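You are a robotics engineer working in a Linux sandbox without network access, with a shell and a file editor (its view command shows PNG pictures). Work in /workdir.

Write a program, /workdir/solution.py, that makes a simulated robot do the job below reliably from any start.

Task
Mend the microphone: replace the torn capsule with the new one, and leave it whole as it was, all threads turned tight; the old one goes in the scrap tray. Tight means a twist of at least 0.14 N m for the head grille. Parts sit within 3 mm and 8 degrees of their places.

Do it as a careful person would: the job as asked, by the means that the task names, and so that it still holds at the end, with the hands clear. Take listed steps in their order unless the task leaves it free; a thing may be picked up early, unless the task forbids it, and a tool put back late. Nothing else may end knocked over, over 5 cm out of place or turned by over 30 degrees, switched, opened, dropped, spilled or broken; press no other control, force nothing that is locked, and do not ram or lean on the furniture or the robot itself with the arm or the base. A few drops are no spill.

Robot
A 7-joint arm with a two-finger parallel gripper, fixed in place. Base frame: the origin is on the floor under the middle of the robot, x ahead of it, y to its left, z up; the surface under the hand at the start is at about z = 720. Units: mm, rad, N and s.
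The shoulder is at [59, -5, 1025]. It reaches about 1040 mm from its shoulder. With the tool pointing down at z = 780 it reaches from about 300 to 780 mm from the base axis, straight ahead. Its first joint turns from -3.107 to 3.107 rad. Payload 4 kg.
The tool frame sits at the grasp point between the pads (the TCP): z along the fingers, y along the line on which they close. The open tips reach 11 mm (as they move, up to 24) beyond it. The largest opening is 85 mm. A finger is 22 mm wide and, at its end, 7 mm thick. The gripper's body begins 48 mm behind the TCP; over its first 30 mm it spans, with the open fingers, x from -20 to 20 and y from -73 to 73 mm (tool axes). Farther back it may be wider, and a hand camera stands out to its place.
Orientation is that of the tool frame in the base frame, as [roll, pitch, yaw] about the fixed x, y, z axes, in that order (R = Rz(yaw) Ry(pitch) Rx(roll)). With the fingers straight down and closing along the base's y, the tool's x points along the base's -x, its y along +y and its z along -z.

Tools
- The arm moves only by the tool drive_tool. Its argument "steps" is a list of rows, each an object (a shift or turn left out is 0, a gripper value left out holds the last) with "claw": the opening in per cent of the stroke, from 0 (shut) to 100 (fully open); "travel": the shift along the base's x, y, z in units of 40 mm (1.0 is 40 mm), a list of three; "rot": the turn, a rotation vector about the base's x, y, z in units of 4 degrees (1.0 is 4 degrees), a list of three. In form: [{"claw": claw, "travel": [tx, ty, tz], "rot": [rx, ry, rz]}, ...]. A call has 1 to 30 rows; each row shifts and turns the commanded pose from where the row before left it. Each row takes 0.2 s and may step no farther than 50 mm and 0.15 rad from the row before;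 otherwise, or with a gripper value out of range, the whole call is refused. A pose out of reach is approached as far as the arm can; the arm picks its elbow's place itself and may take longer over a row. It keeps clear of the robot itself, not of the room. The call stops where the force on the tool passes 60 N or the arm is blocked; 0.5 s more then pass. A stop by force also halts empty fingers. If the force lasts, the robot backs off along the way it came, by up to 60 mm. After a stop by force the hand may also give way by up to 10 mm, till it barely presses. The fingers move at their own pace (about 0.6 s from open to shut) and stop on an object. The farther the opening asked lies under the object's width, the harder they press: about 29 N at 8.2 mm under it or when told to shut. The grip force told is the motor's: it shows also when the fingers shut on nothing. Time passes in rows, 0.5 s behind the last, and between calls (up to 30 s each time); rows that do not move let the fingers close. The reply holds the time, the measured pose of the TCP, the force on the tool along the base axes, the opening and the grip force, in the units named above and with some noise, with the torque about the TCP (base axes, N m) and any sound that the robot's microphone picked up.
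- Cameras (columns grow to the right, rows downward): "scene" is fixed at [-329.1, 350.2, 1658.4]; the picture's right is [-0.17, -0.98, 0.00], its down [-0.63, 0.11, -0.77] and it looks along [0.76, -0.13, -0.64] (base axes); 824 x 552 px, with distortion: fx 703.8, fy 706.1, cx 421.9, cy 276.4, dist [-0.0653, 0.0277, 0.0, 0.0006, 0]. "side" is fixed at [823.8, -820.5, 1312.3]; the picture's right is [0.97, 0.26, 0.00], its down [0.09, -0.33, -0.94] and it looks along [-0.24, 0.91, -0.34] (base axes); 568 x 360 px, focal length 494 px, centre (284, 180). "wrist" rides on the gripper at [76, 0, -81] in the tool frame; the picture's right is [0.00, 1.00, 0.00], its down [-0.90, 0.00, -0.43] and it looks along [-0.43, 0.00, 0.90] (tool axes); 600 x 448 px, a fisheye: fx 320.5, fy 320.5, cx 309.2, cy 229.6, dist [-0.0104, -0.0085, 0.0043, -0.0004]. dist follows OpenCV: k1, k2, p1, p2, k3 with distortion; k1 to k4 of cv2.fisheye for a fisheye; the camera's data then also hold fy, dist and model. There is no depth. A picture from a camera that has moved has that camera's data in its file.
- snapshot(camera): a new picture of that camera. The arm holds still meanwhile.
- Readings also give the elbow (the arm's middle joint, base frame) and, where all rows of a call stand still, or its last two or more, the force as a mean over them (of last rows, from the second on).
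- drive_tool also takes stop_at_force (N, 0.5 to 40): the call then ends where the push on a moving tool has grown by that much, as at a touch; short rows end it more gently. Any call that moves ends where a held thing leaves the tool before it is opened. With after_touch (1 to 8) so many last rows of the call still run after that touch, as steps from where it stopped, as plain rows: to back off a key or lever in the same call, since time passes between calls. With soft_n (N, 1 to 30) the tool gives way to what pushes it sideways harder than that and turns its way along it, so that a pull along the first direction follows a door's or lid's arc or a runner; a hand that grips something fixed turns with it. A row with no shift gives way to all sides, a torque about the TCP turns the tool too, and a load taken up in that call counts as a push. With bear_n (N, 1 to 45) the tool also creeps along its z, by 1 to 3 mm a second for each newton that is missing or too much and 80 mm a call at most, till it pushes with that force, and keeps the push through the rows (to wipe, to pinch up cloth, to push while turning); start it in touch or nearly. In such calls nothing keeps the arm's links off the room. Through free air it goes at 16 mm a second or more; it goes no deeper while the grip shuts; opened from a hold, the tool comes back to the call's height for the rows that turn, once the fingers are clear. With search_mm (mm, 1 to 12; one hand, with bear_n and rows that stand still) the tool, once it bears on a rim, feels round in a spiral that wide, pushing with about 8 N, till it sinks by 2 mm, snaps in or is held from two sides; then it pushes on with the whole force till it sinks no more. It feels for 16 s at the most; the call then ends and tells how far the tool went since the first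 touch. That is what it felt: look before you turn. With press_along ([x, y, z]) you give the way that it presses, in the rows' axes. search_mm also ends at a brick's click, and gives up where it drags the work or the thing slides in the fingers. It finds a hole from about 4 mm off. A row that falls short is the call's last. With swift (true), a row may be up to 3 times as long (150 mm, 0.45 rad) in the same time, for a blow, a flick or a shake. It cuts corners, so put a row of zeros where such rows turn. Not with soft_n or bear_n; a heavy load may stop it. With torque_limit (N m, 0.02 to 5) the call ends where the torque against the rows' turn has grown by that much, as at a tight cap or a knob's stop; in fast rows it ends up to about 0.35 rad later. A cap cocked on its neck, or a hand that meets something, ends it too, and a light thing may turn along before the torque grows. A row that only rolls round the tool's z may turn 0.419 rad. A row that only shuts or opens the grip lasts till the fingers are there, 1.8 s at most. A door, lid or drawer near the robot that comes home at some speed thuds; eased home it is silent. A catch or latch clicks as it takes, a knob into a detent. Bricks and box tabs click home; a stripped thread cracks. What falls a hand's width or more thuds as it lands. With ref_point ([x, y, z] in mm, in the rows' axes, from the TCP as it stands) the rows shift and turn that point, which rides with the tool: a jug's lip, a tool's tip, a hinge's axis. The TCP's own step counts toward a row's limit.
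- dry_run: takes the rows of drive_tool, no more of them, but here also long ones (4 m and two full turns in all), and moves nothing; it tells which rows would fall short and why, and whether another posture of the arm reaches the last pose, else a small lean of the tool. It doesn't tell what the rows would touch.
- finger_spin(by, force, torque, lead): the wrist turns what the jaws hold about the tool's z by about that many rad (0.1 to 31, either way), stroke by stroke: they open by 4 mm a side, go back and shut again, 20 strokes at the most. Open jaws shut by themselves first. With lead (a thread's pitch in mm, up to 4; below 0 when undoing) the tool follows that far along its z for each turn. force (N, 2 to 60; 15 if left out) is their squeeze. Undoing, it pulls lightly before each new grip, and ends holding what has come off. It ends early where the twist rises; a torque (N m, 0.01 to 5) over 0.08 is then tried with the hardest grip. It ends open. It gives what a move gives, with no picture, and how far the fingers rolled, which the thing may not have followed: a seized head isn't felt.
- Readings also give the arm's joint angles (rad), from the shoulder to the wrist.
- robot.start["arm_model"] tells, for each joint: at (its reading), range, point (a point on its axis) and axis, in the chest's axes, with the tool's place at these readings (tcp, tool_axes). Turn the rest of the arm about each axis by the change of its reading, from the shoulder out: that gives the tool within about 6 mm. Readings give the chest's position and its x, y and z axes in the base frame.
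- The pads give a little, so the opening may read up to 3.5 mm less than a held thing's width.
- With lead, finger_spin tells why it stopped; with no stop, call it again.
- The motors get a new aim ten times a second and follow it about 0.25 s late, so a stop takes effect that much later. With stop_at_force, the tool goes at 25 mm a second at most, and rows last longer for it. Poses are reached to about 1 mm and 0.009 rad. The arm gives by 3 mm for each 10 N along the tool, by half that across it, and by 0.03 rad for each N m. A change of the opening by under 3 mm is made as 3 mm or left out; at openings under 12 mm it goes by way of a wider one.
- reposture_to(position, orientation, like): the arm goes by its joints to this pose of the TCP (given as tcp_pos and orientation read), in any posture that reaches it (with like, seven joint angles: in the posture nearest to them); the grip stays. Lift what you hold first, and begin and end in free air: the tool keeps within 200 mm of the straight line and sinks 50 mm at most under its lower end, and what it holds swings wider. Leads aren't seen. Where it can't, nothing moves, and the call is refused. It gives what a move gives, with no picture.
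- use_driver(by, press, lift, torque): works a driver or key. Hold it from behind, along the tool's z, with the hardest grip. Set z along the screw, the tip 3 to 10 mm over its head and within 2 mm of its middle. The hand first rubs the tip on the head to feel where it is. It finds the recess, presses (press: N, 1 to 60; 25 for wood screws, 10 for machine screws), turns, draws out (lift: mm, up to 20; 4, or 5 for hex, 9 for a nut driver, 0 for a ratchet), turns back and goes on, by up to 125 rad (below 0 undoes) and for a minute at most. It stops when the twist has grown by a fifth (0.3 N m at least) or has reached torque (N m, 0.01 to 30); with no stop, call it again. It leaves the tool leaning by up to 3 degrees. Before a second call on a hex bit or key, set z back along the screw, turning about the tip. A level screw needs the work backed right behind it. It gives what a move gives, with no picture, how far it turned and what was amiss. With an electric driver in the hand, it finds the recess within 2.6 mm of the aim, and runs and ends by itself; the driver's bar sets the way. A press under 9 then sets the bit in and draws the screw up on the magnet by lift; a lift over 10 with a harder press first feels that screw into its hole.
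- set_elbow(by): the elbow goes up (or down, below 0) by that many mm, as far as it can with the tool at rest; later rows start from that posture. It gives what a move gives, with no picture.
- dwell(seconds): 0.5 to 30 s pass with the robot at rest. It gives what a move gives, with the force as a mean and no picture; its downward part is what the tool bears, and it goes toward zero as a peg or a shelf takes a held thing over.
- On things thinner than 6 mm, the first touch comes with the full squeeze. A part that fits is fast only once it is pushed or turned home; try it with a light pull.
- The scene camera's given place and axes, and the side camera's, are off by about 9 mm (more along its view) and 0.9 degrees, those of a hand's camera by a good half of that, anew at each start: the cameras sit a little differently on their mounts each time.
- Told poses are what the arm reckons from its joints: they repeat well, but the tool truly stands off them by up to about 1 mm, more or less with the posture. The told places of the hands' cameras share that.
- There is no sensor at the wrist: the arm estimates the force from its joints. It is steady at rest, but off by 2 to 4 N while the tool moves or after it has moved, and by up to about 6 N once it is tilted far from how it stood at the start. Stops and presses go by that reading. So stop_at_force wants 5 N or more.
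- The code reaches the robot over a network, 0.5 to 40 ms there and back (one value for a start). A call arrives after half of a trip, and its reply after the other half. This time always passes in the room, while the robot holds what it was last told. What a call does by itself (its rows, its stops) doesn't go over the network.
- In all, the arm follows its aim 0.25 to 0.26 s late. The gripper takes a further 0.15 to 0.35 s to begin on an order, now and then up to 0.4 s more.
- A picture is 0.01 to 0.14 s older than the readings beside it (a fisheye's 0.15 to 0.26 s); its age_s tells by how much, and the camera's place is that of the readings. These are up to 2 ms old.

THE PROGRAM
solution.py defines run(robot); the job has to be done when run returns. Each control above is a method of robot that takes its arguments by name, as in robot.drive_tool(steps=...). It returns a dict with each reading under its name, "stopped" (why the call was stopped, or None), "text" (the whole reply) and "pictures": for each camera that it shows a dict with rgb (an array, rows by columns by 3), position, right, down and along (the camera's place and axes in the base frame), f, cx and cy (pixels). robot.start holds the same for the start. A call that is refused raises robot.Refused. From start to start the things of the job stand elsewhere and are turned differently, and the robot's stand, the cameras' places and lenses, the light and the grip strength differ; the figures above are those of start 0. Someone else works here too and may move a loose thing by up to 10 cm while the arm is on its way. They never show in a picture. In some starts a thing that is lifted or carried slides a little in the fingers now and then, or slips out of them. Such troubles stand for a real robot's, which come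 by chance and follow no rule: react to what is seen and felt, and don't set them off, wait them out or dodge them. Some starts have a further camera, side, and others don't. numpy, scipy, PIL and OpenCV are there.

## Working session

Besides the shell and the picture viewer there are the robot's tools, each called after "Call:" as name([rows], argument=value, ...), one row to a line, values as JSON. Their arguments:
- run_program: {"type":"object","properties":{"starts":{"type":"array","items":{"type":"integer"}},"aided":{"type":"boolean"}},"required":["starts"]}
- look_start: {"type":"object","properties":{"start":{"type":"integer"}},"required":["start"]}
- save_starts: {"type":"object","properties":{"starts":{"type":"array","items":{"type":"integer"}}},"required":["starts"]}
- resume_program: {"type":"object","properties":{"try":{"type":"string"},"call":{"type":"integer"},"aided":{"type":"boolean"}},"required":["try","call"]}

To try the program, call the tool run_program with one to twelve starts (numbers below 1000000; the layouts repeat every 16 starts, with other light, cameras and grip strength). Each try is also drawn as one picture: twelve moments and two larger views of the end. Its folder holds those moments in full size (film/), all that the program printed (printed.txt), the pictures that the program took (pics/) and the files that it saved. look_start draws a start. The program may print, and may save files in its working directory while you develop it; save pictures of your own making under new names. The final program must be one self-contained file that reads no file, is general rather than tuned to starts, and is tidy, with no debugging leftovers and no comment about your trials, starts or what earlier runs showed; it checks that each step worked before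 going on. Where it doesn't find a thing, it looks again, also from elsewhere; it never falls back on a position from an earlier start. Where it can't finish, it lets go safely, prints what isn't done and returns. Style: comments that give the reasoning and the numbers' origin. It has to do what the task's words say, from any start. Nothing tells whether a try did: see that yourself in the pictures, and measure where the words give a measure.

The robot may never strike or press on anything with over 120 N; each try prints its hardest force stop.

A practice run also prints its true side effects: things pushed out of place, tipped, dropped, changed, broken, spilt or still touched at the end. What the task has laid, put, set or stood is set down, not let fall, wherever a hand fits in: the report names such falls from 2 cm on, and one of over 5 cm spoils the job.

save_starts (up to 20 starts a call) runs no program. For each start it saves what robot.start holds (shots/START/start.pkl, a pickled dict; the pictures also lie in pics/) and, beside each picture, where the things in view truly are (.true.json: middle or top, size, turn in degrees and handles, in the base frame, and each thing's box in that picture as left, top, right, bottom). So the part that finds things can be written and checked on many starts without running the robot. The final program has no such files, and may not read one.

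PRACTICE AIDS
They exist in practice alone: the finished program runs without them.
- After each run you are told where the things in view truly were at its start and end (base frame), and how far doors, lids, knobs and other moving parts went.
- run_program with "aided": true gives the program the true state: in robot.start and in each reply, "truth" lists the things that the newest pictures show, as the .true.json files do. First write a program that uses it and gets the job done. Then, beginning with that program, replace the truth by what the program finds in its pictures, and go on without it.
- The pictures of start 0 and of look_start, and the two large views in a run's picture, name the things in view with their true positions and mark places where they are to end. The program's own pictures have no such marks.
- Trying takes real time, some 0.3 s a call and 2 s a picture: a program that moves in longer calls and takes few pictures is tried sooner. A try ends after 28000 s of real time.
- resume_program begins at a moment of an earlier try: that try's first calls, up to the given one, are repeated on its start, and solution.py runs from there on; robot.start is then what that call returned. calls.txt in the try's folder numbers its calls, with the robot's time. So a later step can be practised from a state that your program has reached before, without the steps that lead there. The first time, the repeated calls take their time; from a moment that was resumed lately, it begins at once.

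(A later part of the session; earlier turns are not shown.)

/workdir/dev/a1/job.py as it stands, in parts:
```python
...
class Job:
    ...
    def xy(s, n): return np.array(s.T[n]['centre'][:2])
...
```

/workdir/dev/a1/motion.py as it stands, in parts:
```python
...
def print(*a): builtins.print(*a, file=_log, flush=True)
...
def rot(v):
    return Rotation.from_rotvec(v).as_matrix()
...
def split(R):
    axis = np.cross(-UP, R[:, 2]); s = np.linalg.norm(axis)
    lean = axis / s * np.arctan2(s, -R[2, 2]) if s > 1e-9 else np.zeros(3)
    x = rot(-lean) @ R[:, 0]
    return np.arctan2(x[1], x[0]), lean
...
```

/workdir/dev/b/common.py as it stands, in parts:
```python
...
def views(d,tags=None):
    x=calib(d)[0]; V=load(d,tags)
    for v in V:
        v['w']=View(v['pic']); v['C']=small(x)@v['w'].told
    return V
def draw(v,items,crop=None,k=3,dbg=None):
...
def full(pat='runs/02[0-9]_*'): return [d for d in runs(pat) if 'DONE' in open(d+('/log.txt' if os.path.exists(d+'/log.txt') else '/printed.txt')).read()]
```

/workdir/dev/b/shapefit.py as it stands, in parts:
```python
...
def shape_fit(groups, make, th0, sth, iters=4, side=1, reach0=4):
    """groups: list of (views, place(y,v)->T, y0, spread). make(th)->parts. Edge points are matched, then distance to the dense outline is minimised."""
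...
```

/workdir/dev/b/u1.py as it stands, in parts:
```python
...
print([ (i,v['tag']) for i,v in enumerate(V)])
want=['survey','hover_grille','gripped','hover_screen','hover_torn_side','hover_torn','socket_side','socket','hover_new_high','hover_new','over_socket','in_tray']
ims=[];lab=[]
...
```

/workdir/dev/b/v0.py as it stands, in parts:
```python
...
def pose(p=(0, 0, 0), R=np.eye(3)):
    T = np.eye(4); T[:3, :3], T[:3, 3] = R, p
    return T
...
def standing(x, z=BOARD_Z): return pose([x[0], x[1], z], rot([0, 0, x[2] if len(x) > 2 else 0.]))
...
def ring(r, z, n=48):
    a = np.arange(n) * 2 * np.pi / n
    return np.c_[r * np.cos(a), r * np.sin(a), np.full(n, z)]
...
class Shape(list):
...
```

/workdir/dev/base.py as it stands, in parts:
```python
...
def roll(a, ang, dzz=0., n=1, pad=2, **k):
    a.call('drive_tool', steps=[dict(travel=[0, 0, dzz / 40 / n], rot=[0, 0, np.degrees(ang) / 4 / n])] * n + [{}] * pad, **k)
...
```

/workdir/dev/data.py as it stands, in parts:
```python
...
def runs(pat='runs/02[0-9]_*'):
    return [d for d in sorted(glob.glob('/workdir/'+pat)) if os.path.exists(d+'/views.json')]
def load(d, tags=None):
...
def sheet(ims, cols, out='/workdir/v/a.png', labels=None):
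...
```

View /workdir/v/a.png

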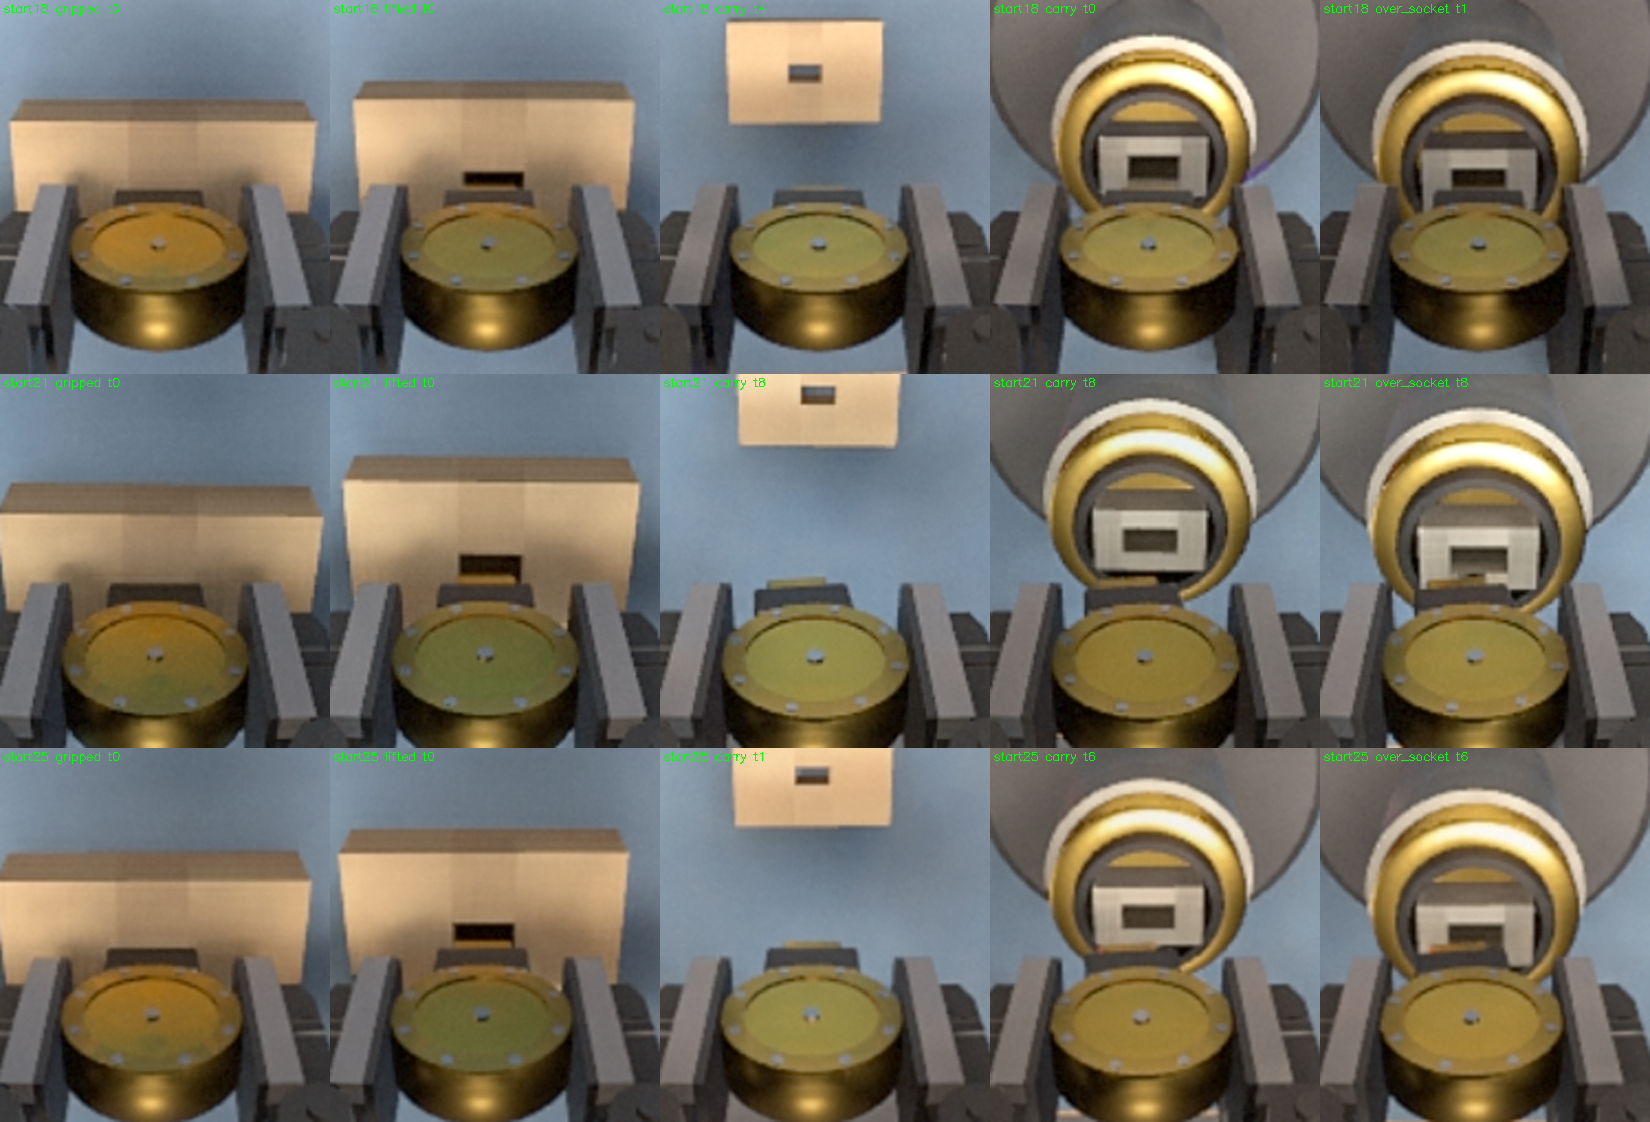

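```bash
cd /workdir/dev/b && cat > u3.py <<'E'
from shapefit import *
def disc(r,t,z=30): 
    a=ring(r,0,32); return np.vstack([np.c_[a[:,0],np.full(32,y),a[:,1]+z] for y in (-t/2,t/2)])
def cap(t): return Shape([disc(t[0],t[1]),box(t[2],t[3],8,18),box(t[4],t[5],0,8)],24)
G=[];GB=[];L=[]
for d in runs('runs/02[3-5]_*'):
    V=views(d); tags=[v['tag'] for v in V]
    if 'lifted' not in tags: continue
    i=tags.index('lifted'); g=V[i-1]; v=V[i+1]
    hv=[u for u in V if u['tag'] in('hover_new','hover_new_high')]
    n=hv[-1]['T']['new']; y0=[*n['centre'][:2],np.radians(n['yaw'])]
    GB.append((hv,lambda y,v:v['C']@standing(y),y0,[2,2,.03]))
    L.append((d,g,v,hv,y0))
th,Y=shape_fit(GB,lambda t:[box(t[0],t[1],0,t[2])],[60,40,14],[1,1,1],4)
print('block-truth',(np.array(Y)-np.array([l[4] for l in L])).mean(0),(np.array(Y)-np.array([l[4] for l in L])).std(0))
def place(y,v): return v['C']@pose(v['p'],v['R'])@pose(y[:3])@v['rel']@pose([0,0,30])@pose([0,0,0],rot([0,y[3],0]))@pose([0,0,-30])
for (d,g,v,hv,y0),y in zip(L,Y):
    rel=np.linalg.inv(pose(g['p'],g['R']))@standing(y,738)
    v['rel']=rel
    if v['T']['new']['tilt']<2: G.append(([v],place,[0,0,0,0],[.3,.3,.1,.02]))
    print(d[-11:],rel[:3,3],v['T']['new']['tilt'])
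th,Y=shape_fit(G,cap,[16,12,18,10,12,5],[.3,1,1,1,1,1],5)
print(np.array(Y).mean(0),np.array(Y).std(0))
ims=[];O=[]
for d,g,v,hv,y0 in L:
    dbg={}
    y,s=fit(lambda y:[(v['w'],place(y,v),cap(th),1)],[0,0,0,0],[2,.3,.01,.1],(12,6,3,2.5,2.5),dbg); print(d[-11:],y[:3],np.degrees(y[3]).round(1),round(s,2),v['T']['new']['tilt'])
    if d[-2:] in('18','21','25'): ims.append(draw(v,[(place(y,v),cap(th))],(245,220,130,100),4,(0,dbg['seen'][0][1])))
sheet(ims,3)
pickle.dump([(d,v) for d,g,v,hv,y0 in L],open('L.pkl','wb'))
E
python u3.py
```

```text
0 [60.43 40.02 14.22] med 0.494 4564
1 [60.42 39.88 14.71] med 0.255 4610
2 [60.43 39.84 14.83] med 0.216 4601
3 [60.42 39.82 14.88] med 0.215 4602
block-truth [-0.06  0.2  -0.  ] [0.72 0.69 0.  ]
/023_start2 [-2.09 -0.2  39.36] 4
/023_start4 [ 0.66 -0.78 38.7 ] 1
/023_start5 [-2.2  -0.77 39.19] 0
/023_start7 [-0.22 -0.55 39.3 ] 0
/023_start8 [ 0.32 -0.46 39.3 ] 0
/023_start9 [-0.2   0.69 38.8 ] 1
024_start11 [-0.52 -0.83 39.59] 0
024_start12 [-0.86 -1.82 38.99] 0
024_start13 [ 0.77  1.04 38.9 ] 3
024_start14 [-0.92 -0.12 39.2 ] 0
024_start15 [ 0.31 -0.27 39.1 ] 0
024_start16 [-0.91  0.25 38.7 ] 0
024_start17 [-0.2   0.96 38.29] 0
025_start10 [-0.39  0.62 39.4 ] 2
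025_start18 [-2.99  0.56 39.9 ] 4
025_start19 [ 0.54  0.06 39.6 ] 0
025_start20 [-0.19  0.93 38.6 ] 1
025_start21 [-1.52  1.01 39.4 ] 8
025_start22 [ 0.9 -0.5 39.2] 0
025_start23 [ 1.15  0.52 39.2 ] 0
025_start24 [ 0.88 -1.57 39.4 ] 0
025_start25 [ 1.57  0.49 39.  ] 1
025_start26 [-1.4   0.74 39.41] 2
025_start27 [-0.49 -0.86 38.8 ] 0
025_start28 [ 0.15 -0.62 39.2 ] 0
0 [15.84 10.92 17.96 10.07 11.89  4.27] med 0.521 686
1 [15.84 10.4  17.87 10.12 11.81  4.1 ] med 0.327 700
2 [15.81 10.3  17.83 10.2  11.75  4.09] med 0.208 687
3 [15.79 10.25 17.82 10.18 11.73  4.04] med 0.178 694
4 [15.78 10.26 17.82 10.18 11.73  4.03] med 0.168 698
[-0.03  0.08 -0.   -0.  ] [0.25 0.26 0.02 0.01]
/023_start2 [0.15 0.08 0.  ] -0.5 0.91 4
/023_start4 [0.52 0.14 0.  ] -0.2 1.0 1
/023_start5 [0.06 0.38 0.  ] -0.6 1.0 0
/023_start7 [-0.51  0.38 -0.  ] -0.5 0.98 0
/023_start8 [-0.02 -0.03 -0.  ] 0.1 0.95 0
/023_start9 [-0.06 -0.11 -0.  ] -0.0 0.97 1
024_start11 [-0.19  0.04 -0.  ] 0.1 0.95 0
024_start12 [0.29 0.46 0.  ] -3.1 0.78 0
024_start13 [ 0.27 -0.5   0.  ] 1.6 0.95 3
024_start14 [-0.26  0.24  0.  ] -0.3 1.0 0
024_start15 [-0.04  0.12 -0.  ] -0.6 0.97 0
024_start16 [-0.07  0.02 -0.  ] -0.1 0.92 0
024_start17 [-0.07 -0.1  -0.  ] 0.2 1.0 0
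025_start10 [-0.38 -0.18  0.  ] 0.4 0.95 2
025_start18 [ 0.42 -0.14  0.  ] 1.3 0.97 4
025_start19 [-0.09  0.01 -0.  ] -0.0 0.98 0
025_start20 [-0.82 -0.21 -0.  ] 0.6 0.95 1
025_start21 [-0.62 -0.18 -0.  ] 8.7 0.92 8
025_start22 [ 0.11 -0.29  0.  ] 0.5 0.97 0
025_start23 [-0.42 -0.25  0.  ] 0.7 0.97 0
025_start24 [0.01 0.35 0.  ] -1.0 0.92 0
025_start25 [ 0.26 -0.18  0.  ] 0.5 0.95 1
025_start26 [0.19 0.01 0.  ] -0.2 0.97 2
025_start27 [0.25 0.45 0.  ] -1.5 0.95 0
025_start28 [ 0.25 -0.07  0.  ] -0.2 0.97 0
```

```bash
cd /workdir && tail -8 runs/024_start10/log.txt | cut -c1-260; grep -h "pull stopped" runs/02*/log.txt | wc -l; grep -h " touch " runs/02[345]*/log.txt | awk '{print $6}' | tr -d ']' | sort -n | tr '\n' ' '; cat runs/025_start18/printed.txt | tail -5; python - <<'E'
import pickle
s=pickle.load(open('/workdir/shots/0/start.pkl','rb'))
print(s.keys()); print({k:(v if k!='rgb' else v.shape) for k,v in s['pictures']['wrist'].items()}); print({k:(v if k!='rgb' else v.shape) for k,v in s['pictures']['side'].items()})
E
```

```text
  49 turned     t109 [673.6, 164.3, 892.3] e [-0.4 -0.7 -0.5] h 2.26 F [-1.3 -0.3  2.8] Mz 0.09 g 53.2 q3 0.13 q7 2.06  
  50 pull       t110 [673.6, 164.3, 894.9] e [-0.4 -0.7 -1.9] h 2.25 F [-1.6 -0.3 -0.5] Mz 0.06 g 53.2 q3 0.13 q7 2.05  
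     in hand gripped grille [ 0.2  0.7 12.9] tilt 0 yaw-h -108 gap 53.2
  52 STOP       t111 [674.0, 164.6, 967.4] e [ 0.  -0.4 -0.6] h 2.26 F [-1.3 -0.5  1.5] Mz -0.03 g 45.1 q3 0.12 q7 2.05 stopped in row 4: the held thing left the tool; the commanded pose is now the measured one 
     in hand lost grille [ 0.1 -0.5 88.4] tilt 0 yaw-h -103 gap 45.1
     in hand lost grille [ 0.1 -0.5 88.4] tilt 0 yaw-h -103 gap 45.1
FAIL stopped in carry
{'name': 'head grille', 'centre': [674.0, 165.0, 879.0], 'size': [55.0, 55.0, 73.0], 'yaw': 27.0, 'tilt': 0, 'foot_top_z': [843.0, 916.0]}
0
920.2 920.4 920.7 920.7 920.7 920.8 920.8 920.8 920.8 920.8 920.9 920.9 920.9 920.9 921.0 921.0 921.1 921.2 921.2 921.2 921.3 921.4 927.7 927.7 927.9 928.0 928.0 928.0 928.0 928.0 928.1 928.1 928.1 928.1 928.1 928.2 928.3 928.3 928.4 928.4 928.4 928.5 928.6 928.7      MOVED screen [645.0, 66.0, 758.0] -135.0 -> [676.0, 8.0, 758.0] -135.0 0
DONE
dict_keys(['stopped', 'text', 'clock', 'tcp_pos', 'orientation', 'wrist_force', 'moment', 'finger_gap', 'finger_force', 'joint angles', 'elbow', 'chest position', 'chest axes', 'pictures', 'arm_model'])
{'position': array([ 360.5,  140.2, 1213.2]), 'right': array([-1.7e-03,  1.0e+00,  1.0e-04]), 'down': array([0.9037, 0.0015, 0.4282]), 'along': array([ 4.282e-01,  7.000e-04, -9.037e-01]), 'f': 320.5, 'cx': 309.2, 'cy': 229.6, 'fy': 320.5, 'dist': array([-0.0104, -0.0085,  0.0043, -0.0004]), 'model': 'fisheye', 'age_s': 0.204, 'rgb': (448, 600, 3)}
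{'position': array([ 823.8, -820.5, 1312.3]), 'right': array([0.9656, 0.26  , 0.    ]), 'down': array([ 0.088 , -0.3268, -0.941 ]), 'along': array([-0.2447,  0.9086, -0.3384]), 'f': 494.5, 'cx': 284.0, 'cy': 180.0, 'age_s': 0.029, 'rgb': (360, 568, 3)}
```

```bash
mkdir -p /workdir/dev/c && cd /workdir/dev/c && cat > p1_vision.py <<'E'
"""Mend the microphone: swap its torn capsule for the new one and close the head again.

The order follows the leaflet: grille off, pop screen off, torn capsule into the tray, new
capsule in, pop screen on, grille on and tight.

Everything stands on a blue board, so things are measured by fitting their known outlines to
their silhouettes against the blue. The same fit on the board's own edge tells how the hand
camera really sits on its mount. Heights are felt. Units: mm, rad, N.
"""
from dataclasses import dataclass

import cv2
import numpy as np
from scipy.optimize import least_squares
from scipy.spatial.transform import Rotation

UP = np.array([0., 0., 1.])


class Stuck(Exception):
    """A step has failed and there is nothing more to try."""


class Slipped(Exception):
    """The part is no longer between the fingers."""


# ---------------------------------------------------------------- geometry

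def wrap(angle, period=2 * np.pi):
    return (angle + period / 2) % period - period / 2


def rot(vector):
    return Rotation.from_rotvec(vector).as_matrix()


def at(xy, z):
    return np.array([xy[0], xy[1], z], float)


def apart(a, b):
    """Level distance between two places."""
    return np.hypot(a[0] - b[0], a[1] - b[1])


def bearing(start, end):
    return np.arctan2(end[1] - start[1], end[0] - start[0])


def pose(p=(0, 0, 0), R=np.eye(3)):
    T = np.eye(4)
    T[:3, :3], T[:3, 3] = R, p
    return T


def standing(place, z):
    """Pose of an upright thing with its foot at height z; place is (x, y, yaw)."""
    return pose(at(place, z), rot(UP * place[2]))


def apply(T, points):
    return points @ T[:3, :3].T + T[:3, 3]


def cylinder(radius, low, high):
    angles = np.arange(48) * np.pi / 24
    return np.array([[radius * np.cos(a), radius * np.sin(a), z] for a in angles for z in (low, high)])


def box(length, width, low, high):
    return np.array([[x * length / 2, y * width / 2, z] for x in (-1, 1) for y in (-1, 1) for z in (low, high)])


# ---------------------------------------------------------------- the things of the job

@dataclass(frozen=True, eq=False)
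class Shape:
    """Convex solids, each given by its corners, about the middle of the thing's foot."""
    solids: list
    round: bool = False
    seen: tuple = (-1, 999)     # only the outline between these heights is used
    edge: str = 'on blue'       # or 'blue' (blue inside) or 'light' (lighter inside)

    @property
    def height(self):
        return max(solid[:, 2].max() for solid in self.solids)

    @property
    def radius(self):
        return max(np.hypot(solid[:, 0], solid[:, 1]).max() for solid in self.solids)


@dataclass(frozen=True, eq=False)
class Part:
    """Something that the hand carries."""
    name: str
    shape: Shape
    width: float    # between the pads
    grip: float     # height of the TCP over the part's foot
    seat: float     # height of the foot when the part lies loose in the microphone
    rim: float      # height of the foot when it has missed and stands on what surrounds its seat


# Sizes are those of the parts as measured in pictures and by touch; heights are in the base frame.
BOARD_Z = 732.          # a 12 mm board on the table at 720
SOCKET_Z = 858.
HEAD_Z = 916.           # top of the grille when it is loose, the highest that the microphone gets
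BLOCK_SEAT_Z = 738.     # foot of the new capsule in the slot of its block
TRAY_FLOOR_Z = 736.
THREAD_PITCH = 1.5
THREAD_LENGTH = 6 * np.pi   # three turns from loose to tight

BLUE_FIELD = (509.5, 309.5)     # the board inside its wooden edging
BOARD = Shape([box(*BLUE_FIELD, 0, 0)], edge='blue')
BASE = Shape([cylinder(69.8, 0, 11)], round=True)
SOCKET = Shape([box(26, 16, 0, 0)], edge='light')
BLOCK = Shape([box(60.4, 39.8, 0, 14.8)])
TRAY = Shape([box(110, 110, 0, 22)])

# A capsule is a disc on edge, on a saddle, on a tab that goes into a 13 x 6 slot.
DISC_Z = 30.
CAPSULE = Shape([cylinder(15.8, -5.1, 5.1)[:, [0, 2, 1]] + UP * DISC_Z,
                 box(17.8, 10.2, 8, 18), box(11.8, 4, 0, 8)])

GRILLE = Part('head grille', Shape([cylinder(27.1, 0, 71.5)], round=True), 54, 50, 843, 850)
SCREEN = Part('pop screen', Shape([cylinder(21.1, 0, 51)], round=True), 42, 36, 851, 858)
TORN = Part('torn capsule', CAPSULE, 32, 39, 852, SOCKET_Z)
NEW = Part('new capsule', CAPSULE, 32, 39, 852, SOCKET_Z)


# ---------------------------------------------------------------- seeing

class View:
    """One picture: where points fall in it, and how blue and how dark it is there."""

    BOARD_RATIO = 1.56      # blue over red of the board, relative to that of a grey thing

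    def __init__(self, picture, mount=np.eye(4)):
        self.lens = picture
        axes = np.c_[picture['right'], picture['down'], picture['along']]
        self.told = np.linalg.inv(pose(picture['position'], axes))
        self.camera = mount @ self.told
        r, g, b = cv2.split(cv2.GaussianBlur(picture['rgb'].astype(np.float32), (0, 0), 0.7))
        # The board is the only large cyan thing, and serves as the reference for the colour cast.
        cyan = (g > 1.03 * r) & (b > 1.03 * g) & (b > 60)
        shown = cyan.sum() > 2000
        grey = np.median(b[cyan] / r[cyan].clip(1)) / self.BOARD_RATIO if shown else 0.88
        excess = b - grey * r
        self.cyan = cyan.astype(np.float32)
        # Linear in the colours, so that an edge is found at its middle; about 1 on the board.
        self.blue = excess / (np.median(excess[cyan]) if shown else 45.)
        # Independent of brightness, so that shadows on the board still count as board.
        self.board = (excess / (b + 6) > 0.6 * (1 - 1 / self.BOARD_RATIO)).astype(np.float32)
        self.dark = 1 - (r + g + b) / 450

    def project(self, points):
        """Pixels of points given in the camera's frame."""
        lens = self.lens
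        k = lens.get('dist', np.zeros(5))
        aside = np.hypot(points[..., 0], points[..., 1]) + 1e-9
        angle = np.arctan2(aside, points[..., 2])
        # Angles are capped just outside the picture, before the polynomials fold back.
        if lens.get('model') == 'fisheye':
            t = np.minimum(angle, 1.5)
            out = t * (1 + k[0] * t**2 + k[1] * t**4 + k[2] * t**6 + k[3] * t**8)
        else:
            t = np.tan(np.minimum(angle, 0.8))
            out = t * (1 + k[0] * t**2 + k[1] * t**4)
        focal = [lens['f'], lens.get('fy', lens['f'])]
        return points[..., :2] * (out / aside)[..., None] * focal + [lens['cx'], lens['cy']]

    @staticmethod
    def sample(image, pixels):
        pixels = pixels.astype(np.float32)
        return cv2.remap(image, pixels[..., 0], pixels[..., 1], cv2.INTER_LINEAR, borderValue=np.nan)

    def under(self, image, points):
        """The image's values at a grid of points in the base frame; 0 outside the picture."""
        return np.nan_to_num(self.sample(image, self.project(apply(self.camera, points))))


def outline(view, T, shape):
    """Points of the shape's silhouette, 3 px apart, with their pixels and outward normals.

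    T takes the shape's frame to the camera's.
    """
    eye = np.linalg.inv(T)[:3, 3]

    def flat(points):
        return ((points - eye)[:, :2] / np.maximum(eye[2] - points[:, 2:], 1.)).astype(np.float32)

    hulls = [solid[cv2.convexHull(flat(solid), returnPoints=False)[:, 0]] for solid in shape.solids]
    points, tangents = [], []
    for hull in hulls:
        loop = np.vstack([hull, hull[:1]])
        sides = np.linalg.norm(np.diff(view.project(apply(T, loop)), axis=0), axis=1) + 1e-6
        way = np.r_[0, np.cumsum(sides)]
        marks = np.arange(1.5, way[-1], 3.)
        i = np.searchsorted(way, marks) - 1
        along = loop[i + 1] - loop[i]
        found = loop[i] + along * ((marks - way[i]) / sides[i])[:, None]
        keep = (shape.seen[0] < found[:, 2]) & (found[:, 2] < shape.seen[1])
        for other in hulls:
            if other is not hull:
                corners = flat(other)
                edges, rays = np.roll(corners, -1, 0) - corners, flat(found)[:, None] - corners
                keep &= (edges[:, 0] * rays[..., 1] < edges[:, 1] * rays[..., 0]).any(1)
        points.append(found[keep])
        tangents.append(along[keep] / np.linalg.norm(along[keep], axis=1, keepdims=True))
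    points, tangents = np.vstack(points), np.vstack(tangents)
    pixels = view.project(apply(T, points))
    step = view.project(apply(T, points + 0.1 * tangents)) - pixels
    return points, pixels, np.c_[-step[:, 1], step[:, 0]] / (np.linalg.norm(step, axis=1, keepdims=True) + 1e-9)


def nearest_edges(view, shape, pixels, normals, reach):
    """The picture's edge points within reach (px) of the outline's, and which were found."""
    across = np.arange(-reach - 3, reach + 3.1, 0.5)
    normals = -normals if shape.edge == 'blue' else normals
    lines = pixels[:, None] + normals[:, None] * across[:, None]
    tone = view.sample(view.dark if shape.edge == 'light' else view.blue, lines)
    rise = np.nan_to_num(tone[:, 8:-4] - tone[:, 4:-8])     # over 2 px
    across = across[6:-6]
    peak = np.zeros(rise.shape, bool)
    peak[:, 1:-1] = (rise[:, 1:-1] >= rise[:, :-2]) & (rise[:, 1:-1] > rise[:, 2:])
    if shape.edge != 'light':
        peak &= view.sample(view.board, lines)[:, 12:] > 0.5    # board 3 px beyond the edge
    # Among strong edges the nearest wins; a parabola gives its place between the samples.
    score = peak * np.minimum(rise, 0.5) * (1 - 0.6 * (across / reach)**2)
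    row, i = np.arange(len(pixels)), score.argmax(1).clip(1, len(across) - 2)
    bend = np.minimum(rise[row, i - 1] - 2 * rise[row, i] + rise[row, i + 1], -1e-6)
    offset = across[i] + 0.25 * (rise[row, i - 1] - rise[row, i + 1]) / bend
    return pixels + normals * offset[:, None], score[row, i] > 0.08


def fit(shape, model, guess, spread, reaches=(12, 6, 3, 2.5)):
    """Adjust the numbers in guess till the shape's outline lies on the pictures' edges.

    model(numbers) lists (view, pose of the shape in that camera); spread says how far each
    number may be off. Returns the numbers and the share of the outline that is within 1 px.
    """
    guess, spread = np.array(guess, float), np.array(spread, float)
    change = np.zeros(len(guess))

    def misses(change):
        return np.concatenate([((view.project(apply(T, points)) - edges) * normals).sum(1)
                               for (view, T), (points, edges, normals) in zip(model(guess + change * spread), pairs)])

    def cost(change):
        # The logarithm keeps edges that belong to other things from pulling the fit away.
        miss = misses(change) * 5 / reach
        return np.r_[0.5 * np.sign(miss) * np.sqrt(np.log1p(miss**2)), change]

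    for reach in reaches:
        pairs, total = [], 0
        for view, T in model(guess + change * spread):
            points, pixels, normals = outline(view, T, shape)
            if not len(points):
                return guess, 0.
            edges, found = nearest_edges(view, shape, pixels, normals, reach)
            pairs.append((points[found], edges[found], normals[found]))
            total += len(points)
        change = least_squares(cost, change, max_nfev=12).x
    return guess + change * spread, (np.abs(misses(change)) < 1).sum() / total


def fit_standing(shape, views, guess, z=BOARD_Z, spread=10., reaches=(12, 6, 3, 2.5)):
    """Place (x, y, yaw) of an upright thing near the guess, and how well it is seen."""
    def model(place):
        return [(view, view.camera @ standing(place, z)) for view in views]
    return fit(shape, model, guess, [spread, spread, 1e-6 if shape.round else 0.15], reaches)


def fit_turned(shape, views, xy, z):
    """As fit_standing, for a thing whose middle is known but not its yaw."""
    fits = [fit_standing(shape, views, at(xy, yaw), z, 0.3, (4, 2.5)) for yaw in np.arange(0, np.pi, np.pi / 12)]
    return max(fits, key=lambda result: result[1])


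def grid(length, width, cell):
    """Points of a level rectangle about the origin, indexed [x, y]."""
    x, y = np.mgrid[-length / 2:length / 2 + 0.1:cell, -width / 2:width / 2 + 0.1:cell]
    return np.dstack([x, y, 0 * x])


def blue_patch(views):
    """Place (x, y, yaw) and size of the largest cyan patch at the board's height, or None."""
    points = grid(1200, 2000, 5) + [600, 0, BOARD_Z]    # all that the arm can reach
    mask = np.any([view.under(view.cyan, points) > 0.5 for view in views], axis=0).astype(np.uint8)
    count, labels, stats, _ = cv2.connectedComponentsWithStats(cv2.morphologyEx(mask, cv2.MORPH_OPEN, np.ones((5, 5))))
    areas = stats[1:, cv2.CC_STAT_AREA] * 5**2
    if count < 2 or areas.max() < 0.15 * np.prod(BLUE_FIELD):
        return None
    middle, (a, b), angle = cv2.minAreaRect(points[labels == 1 + areas.argmax()][:, :2].astype(np.float32))
    return at(middle, np.radians(angle if a > b else angle + 90)), np.array([max(a, b), min(a, b)])


def footprints(shape, views, board):
    """The likeliest places (x, y, yaw) of an upright thing anywhere on the board, best first.

    A spot is taken if no view shows blue through it, neither at the board nor at the thing's
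    height. The thing is where taken spots fill its footprint and free ones surround it.
    """
    cell = 2.
    points = apply(standing(board, BOARD_Z), grid(*np.add(BLUE_FIELD, 60), cell))
    free = np.any([view.under(view.board, points + UP * z) > 0.5 for view in views for z in (0, shape.height)], axis=0)
    size = 2 * cell * np.ceil((shape.radius + 10) / cell)
    hull = cv2.convexHull(np.vstack(shape.solids)[:, :2].astype(np.float32))[:, 0]
    sides = np.roll(hull, -1, 0) - hull
    normals = np.c_[sides[:, 1], -sides[:, 0]] / np.linalg.norm(sides, axis=1, keepdims=True)
    yaws = [0.] if shape.round else np.arange(0, np.pi, np.pi / 18)
    scores = []
    for yaw in yaws:
        local = (grid(size, size, cell) @ rot(UP * yaw))[..., :2]
        outside = (local @ normals.T - (hull * normals).sum(1)).max(2)
        inner, rim = outside < -2, (2 < outside) & (outside < 9)    # 2 mm allow for blur
        scores.append(cv2.filter2D((~free).astype(np.float32), -1, inner / inner.sum() - rim / rim.sum()))
    scores, places = np.array(scores), []
    for _ in range(3):
        k, i, j = np.unravel_index(scores.argmax(), scores.shape)
        places.append(at(points[i, j], board[2] + yaws[k]))
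        scores[:, apart(points.T, points[i, j]).T < shape.radius] = -1
    return places
E
cat > off.py <<'E'
import sys,time,warnings,pickle; sys.path.insert(0,'/workdir/dev'); warnings.simplefilter('ignore')
from data import *
from p1_vision import *
np.set_printoptions(precision=2,suppress=True,linewidth=200)
def small(x): return pose(x[:3],rot(x[3:6]))
def aided(d,tags=None):
    x=pickle.load(open(d+'/cal.pkl','rb'))[0]; V=load(d,tags)
    for v in V: v['w']=View(v['pic'],small(x))
    return V,x[6:9]
def draw(w,items,crop=None,k=3):
    im=cv2.resize(w.lens['rgb'],None,fx=k,fy=k,interpolation=cv2.INTER_CUBIC)
    for T,sh in items:
        P,uv,n=outline(w,w.camera@T,sh); e,ok=nearest_edges(w,sh,uv,n,2.5)
        for u,o in zip(uv,ok): cv2.circle(im,tuple(np.round((u+.5)*k-.5).astype(int)),1,(0,255,0) if o else (255,0,255),-1)
    if crop:
        if np.isscalar(crop): crop=(*(uv.mean(0)-crop/2).astype(int),crop,crop)
        x,y,w,h=[int(max(c,0))*k for c in crop]; im=im[y:y+h,x:x+w]
    return im
def place(t): return at(t['centre'],np.radians(t['yaw']))
def err(p,t): e=p-place(t); e[2]=np.degrees(wrap(e[2],np.pi)); return e
E
cat > w1.py <<'E'
from off import *
for i in range(16):
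    s=pickle.load(open('/workdir/shots/%d/start.pkl'%i,'rb'))
    T=[t for t in json.load(open(glob.glob('/workdir/shots/%d/pics/*scene.true.json'%i)[0]))] if 0 else None
    t=time.time(); r=blue_patch([View(p) for p in s['pictures'].values()]); r1=blue_patch([View(s['pictures']['scene'])])
    print(i,list(s['pictures']),r,r1,round(time.time()-t,2))
for d in runs('runs/02[3-5]_*')[::2]:
    V,b=aided(d,['survey']); W=[v['w'] for v in V]; T=V[0]['T']
    for v in V: T.update(v['T'])
    r=blue_patch([View(v['pic']) for v in V]); o=[err(r[0],T['board']),r[1]]
    t=time.time()
    for n,sh in (('mic',BASE),('tray',TRAY),('new',BLOCK)):
        c=footprints(sh,W,b); f=[fit_standing(sh,W,p) for p in c]
        o+=[n,err(f[0][0],T[n]),np.array([x[1] for x in f])]
    print(d[-11:],*o,round(time.time()-t,1))
E
python w1.py
```

```text
0 ['scene', 'wrist', 'side'] (array([548.75, 181.25,   2.36]), array([512.65, 311.13])) (array([545.  , 185.  ,   2.36]), array([502.05, 304.06])) 0.4
1 ['scene', 'wrist', 'side'] (array([528.29, 205.87,   2.37]), array([560.22, 324.76])) (array([503.63, 212.22,   2.38]), array([493.57, 299.09])) 0.14
2 ['scene', 'wrist', 'side'] (array([681.25, 188.75,   2.36]), array([519.72, 325.27])) (array([680.03, 177.53,   2.37]), array([508.99, 304.57])) 0.14
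3 ['scene', 'wrist', 'side'] (array([547.5 , 180.  ,   2.36]), array([533.87, 307.59])) (array([560.  , 165.  ,   2.36]), array([494.97, 304.06])) 0.14
4 ['scene', 'wrist', 'side'] (array([653.75,  73.75,   2.36]), array([530.33, 321.73])) (array([671.25,  63.75,   2.36]), array([491.44, 304.06])) 0.14
5 ['scene', 'wrist', 'side'] (array([ 447.5 , -312.5 ,    1.57]), array([515., 325.])) (array([ 432.5 , -322.5 ,    1.57]), array([495., 295.])) 0.15
6 ['scene', 'wrist', 'side'] (array([615.  , 100.  ,   2.36]), array([523.26, 318.2 ])) (array([635.  ,  95.  ,   2.36]), array([487.9 , 296.98])) 0.13
7 ['scene', 'wrist', 'side'] (array([641.25, 198.75,   2.36]), array([540.94, 374.77])) (array([625.66, 169.3 ,   2.37]), array([519.31, 309.69])) 0.13
8 ['scene', 'wrist', 'side'] (array([581.25, 278.75,   2.36]), array([512.65, 318.2 ])) (array([577.5 , 280.  ,   2.36]), array([491.44, 293.45])) 0.16
9 ['scene', 'wrist', 'side'] (array([610.  , 315.  ,   2.36]), array([523.26, 318.2 ])) (array([606.98, 311.96,   2.37]), array([506.93, 307.98])) 0.13
10 ['scene', 'wrist', 'side'] (array([661.25, 138.75,   2.36]), array([519.72, 332.34])) (array([653.35, 140.59,   2.35]), array([506.08, 307.19])) 0.14
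11 ['scene', 'wrist', 'side'] (array([562.5 , 175.  ,   2.36]), array([555.08, 328.8 ])) (array([536.25, 186.25,   2.36]), array([502.05, 300.52])) 0.13
12 ['scene', 'wrist', 'side'] (array([572.5 , 222.5 ,   2.36]), array([544.47, 325.27])) (array([566.25, 241.25,   2.36]), array([509.12, 307.59])) 0.12
13 ['scene', 'wrist', 'side'] (array([645.  , 210.  ,   2.36]), array([509.12, 318.2 ])) (array([641.25, 201.25,   2.36]), array([502.05, 300.52])) 0.13
14 ['scene', 'wrist', 'side'] (array([623.75, 256.25,   2.36]), array([512.65, 346.48])) (array([608.75, 243.75,   2.36]), array([509.12, 307.59])) 0.12
15 ['scene', 'wrist', 'side'] (array([572.5 , 145.  ,   2.36]), array([526.79, 321.73])) (array([575.49, 132.07,   2.34]), array([506.99, 304.89])) 0.14
/023_start2 [ 3.25 -0.25  0.  ] [491.44 304.06] mic [1.1  0.87 0.16] [0.77 0.1  0.03] tray [-1.28  2.64 90.  ] [0.47 0.1  0.01] new [1.61 0.15 0.05] [0.93 0.18 0.22] 2.1
/023_start5 [-3.  0.  0.] [520. 320.] mic [-1.45  0.27 -0.1 ] [0.77 0.09 0.02] tray [-1.1   3.27 -0.1 ] [0.43 0.09 0.02] new [-1.96 -0.21 -0.21] [0.89 0.22 0.21] 2.1
/023_start8 [ 1.75 -1.25  0.  ] [509.12 307.59] mic [-0.24  0.14 -0.26] [0.76 0.06 0.01] tray [-1.69  2.87 89.74] [0.49 0.09 0.03] new [-0.33 -1.85 -0.18] [0.86 0.31 0.27] 2.2
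024_start10 [-0.5 -1.5  0. ] [516.19 311.13] mic [-0.02 -0.41 -0.85] [0.77 0.08 0.01] tray [ 0.43  2.86 89.08] [0.45 0.08 0.03] new [-1.87 -2.52 -0.73] [0.91 0.31 0.23] 2.2
024_start12 [-0.75  2.25  0.  ] [523.26 321.73] mic [-0.87 -0.33 -0.29] [0.76 0.09 0.02] tray [-1.87  2.87 89.71] [0.48 0.07 0.02] new [-1.36 -0.67 -0.16] [0.94 0.33 0.27] 2.0
024_start14 [ 0.5 -0.   0. ] [505.58 307.59] mic [-1.02  0.7   0.16] [0.78 0.08 0.01] tray [ -3.62   3.52 -89.96] [0.47 0.08 0.02] new [ 0.43 -0.05  0.14] [0.92 0.25 0.29] 2.1
024_start16 [ 4.25 -0.25  0.  ] [519.72 318.2 ] mic [ 0.11 -0.21 -0.14] [0.76 0.05 0.01] tray [-1.8   2.55 89.72] [0.44 0.09 0.01] new [-0.02 -1.77 -0.24] [0.85 0.27 0.22] 2.1
025_start10 [ 0.01 -0.59 -0.81] [515.34 312.79] mic [-0.03 -0.34 -0.77] [0.77 0.08 0.01] tray [ 0.22  2.73 89.22] [0.45 0.08 0.03] new [-1.71 -2.34 -0.67] [0.91 0.28 0.26] 2.0
025_start19 [-2.  1.  0.] [523.26 318.2 ] mic [ 0.28  1.06 -0.04] [0.77 0.1  0.01] tray [-1.46  2.99 89.88] [0.47 0.07 0.01] new [ 0.28  0.02 -0.04] [0.92 0.32 0.3 ] 2.0
025_start21 [-0.5 -2.5  0. ] [505. 305.] mic [-0.95 -1.12 -0.27] [0.77 0.05 0.02] tray [ 0.11  1.31 -0.29] [0.5  0.09 0.01] new [-1.89 -1.54 -0.35] [0.9  0.38 0.32] 1.8
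025_start23 [ 5.5 -1.5  0. ] [516.19 325.27] mic [1.28 0.26 0.14] [0.75 0.05 0.01] tray [-0.92  1.83 89.99] [0.51 0.08 0.03] new [ 1.74 -0.51  0.19] [0.9  0.33 0.35] 1.9
025_start25 [ 0.5 -0.   0. ] [505.58 307.59] mic [ 1.57 -0.36 -0.24] [0.77 0.08 0.01] tray [ 0.3   2.89 89.73] [0.55 0.08 0.01] new [ 1.27 -0.9  -0.27] [0.95 0.35 0.28] 2.0
025_start27 [ 0.5 -1.5  0. ] [502.05 304.06] mic [0.4  0.5  0.01] [0.78 0.08 0.01] tray [-1.67  2.47 89.87] [0.46 0.08 0.02] new [ 0.45 -0.55 -0.07] [0.89 0.27 0.29] 2.0
```

```bash
cd /workdir/dev/b && cat > u4.py <<'E'
from shapefit import *
def rbox(w,r,z):
    a=ring(r,z,16); return np.vstack([a+[x*(w/2-r),y*(w/2-r),0] for x in(-1,1) for y in(-1,1)])
G=[]
for d in full('runs/02[3-5]_*')[::2]:
    V=views(d,['survey','in_tray','hover_screen','hover_torn']); t=[v['T']['tray'] for v in V if 'tray' in v['T']][0]
    G.append((V,lambda y,v:v['C']@standing(y),[*t['centre'][:2],np.radians(t['yaw'])],[1,1,.02]))
th,Y=shape_fit(G,lambda t:[np.vstack([rbox(t[0],t[1],0),rbox(t[2],t[3],t[4])])],[104,8,110,8,22],[5,5,3,5,2],7,reach0=6)
E
python u4.py
cd ../c && cat > w2.py <<'E'
from off import *
from dataclasses import replace
ims=[]
for d in runs('runs/02[3-5]_*')[::2]:
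    V,b=aided(d); tags=[v['tag'] for v in V]
    if 'socket' not in tags: continue
    o=[]
    for tag in ('socket','socket_side'):
        v=V[tags.index(tag)]; m,s=fit_standing(BASE,[v['w']],place(v['T']['mic']))
        t=time.time(); p,s2=fit_turned(SOCKET,[v['w']],m,SOCKET_Z); p,s2=fit_standing(SOCKET,[v['w']],p,SOCKET_Z,2,(3,2.5))
        o+=[tag,p[:2]-m[:2],err(p,v['T']['mic'])[2].round(1),s2.round(2)]
    if len(ims)<12: ims.append(draw(v['w'],[(standing(p,SOCKET_Z),SOCKET)],90))
    W=[V[tags.index(t)]['w'] for t in ('hover_torn','hover_torn_side')]+[V[tags.index('gripped',tags.index('hover_screen'))+2]['w']]
    sh=replace(CAPSULE,seen=(14,99))
    p,s=fit_turned(sh,W,m,850.5); o+=['torn',p[:2]-m[:2],err(p,v['T']['mic'])[2].round(1),s.round(2)]
    if len(ims)<12: ims+=[draw(w,[(standing(p,850.5),sh)],90) for w in W]
    print(d[-11:],*o,round(time.time()-t,1))
sheet(ims,4)
E
python w2.py
```

```text
0 [103.87   6.62 110.59   8.72  21.53] med 0.436 6822
1 [103.29   5.23 110.77   9.26  21.32] med 0.299 6805
2 [102.39   3.69 110.89   9.89  21.13] med 0.28 6680
3 [101.82   2.6  110.91  10.26  21.09] med 0.264 6740
4 [101.58   2.11 110.9   10.43  21.09] med 0.25 6799
5 [101.45   1.76 110.9   10.52  21.08] med 0.25 6791
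6 [101.41   1.47 110.91  10.59  21.06] med 0.251 6781
/023_start2 socket [-0.44 -0.48] 0.1 1.0 socket_side [-0.37  0.37] -0.3 0.98 torn [-0.56  0.01] 1.0 0.36 1.2
/023_start5 socket [-0.79 -0.06] -0.1 1.0 socket_side [0.35 1.66] 0.1 0.94 torn [-0.62  0.29] -0.6 0.37 1.0
/023_start8 socket [-0.45 -0.36] -0.4 1.0 socket_side [-0.38  0.71] -0.0 0.96 torn [-0.75  0.32] 0.3 0.32 1.0
024_start12 socket [-0.28 -0.49] -0.5 0.9 socket_side [-0.19  0.6 ] -0.5 0.98 torn [-0.08 -0.52] -1.1 0.33 1.0
024_start14 socket [-0.51 -1.01] 0.3 1.0 socket_side [-0.73  0.52] 0.3 0.96 torn [-0.24 -0.65] -5.5 0.34 1.0
024_start16 socket [-0.59 -0.55] -0.3 1.0 socket_side [-0.63  0.64] -0.1 0.98 torn [-0.22  0.02] -7.8 0.26 0.9
025_start10 socket [-0.52 -0.77] -0.8 1.0 socket_side [-0.7   0.62] -0.9 0.98 torn [-0.43 -0.58] -7.0 0.23 1.2
025_start19 socket [-0.49 -0.59] 0.1 1.0 socket_side [-0.5   0.48] -0.4 0.8 torn [ 0.41 -0.02] -1.8 0.33 1.2
025_start21 socket [-0.6  -0.11] -0.3 1.0 socket_side [-0.92  0.35] 0.3 0.91 torn [-0.34 -0.07] -1.2 0.34 0.9
025_start23 socket [-0.29 -0.18] 0.1 1.0 socket_side [-0.5   0.66] 0.2 0.96 torn [-0.55  0.  ] 1.0 0.29 1.0
025_start25 socket [-0.58 -0.2 ] -0.6 1.0 socket_side [-0.6   0.55] 0.0 0.92 torn [-0.83 -0.02] 2.7 0.26 0.9
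025_start27 socket [-0.32 -0.3 ] -0.0 0.98 socket_side [-0.66  0.6 ] -0.3 0.96 torn [-0.1   0.21] 5.5 0.34 1.0
```

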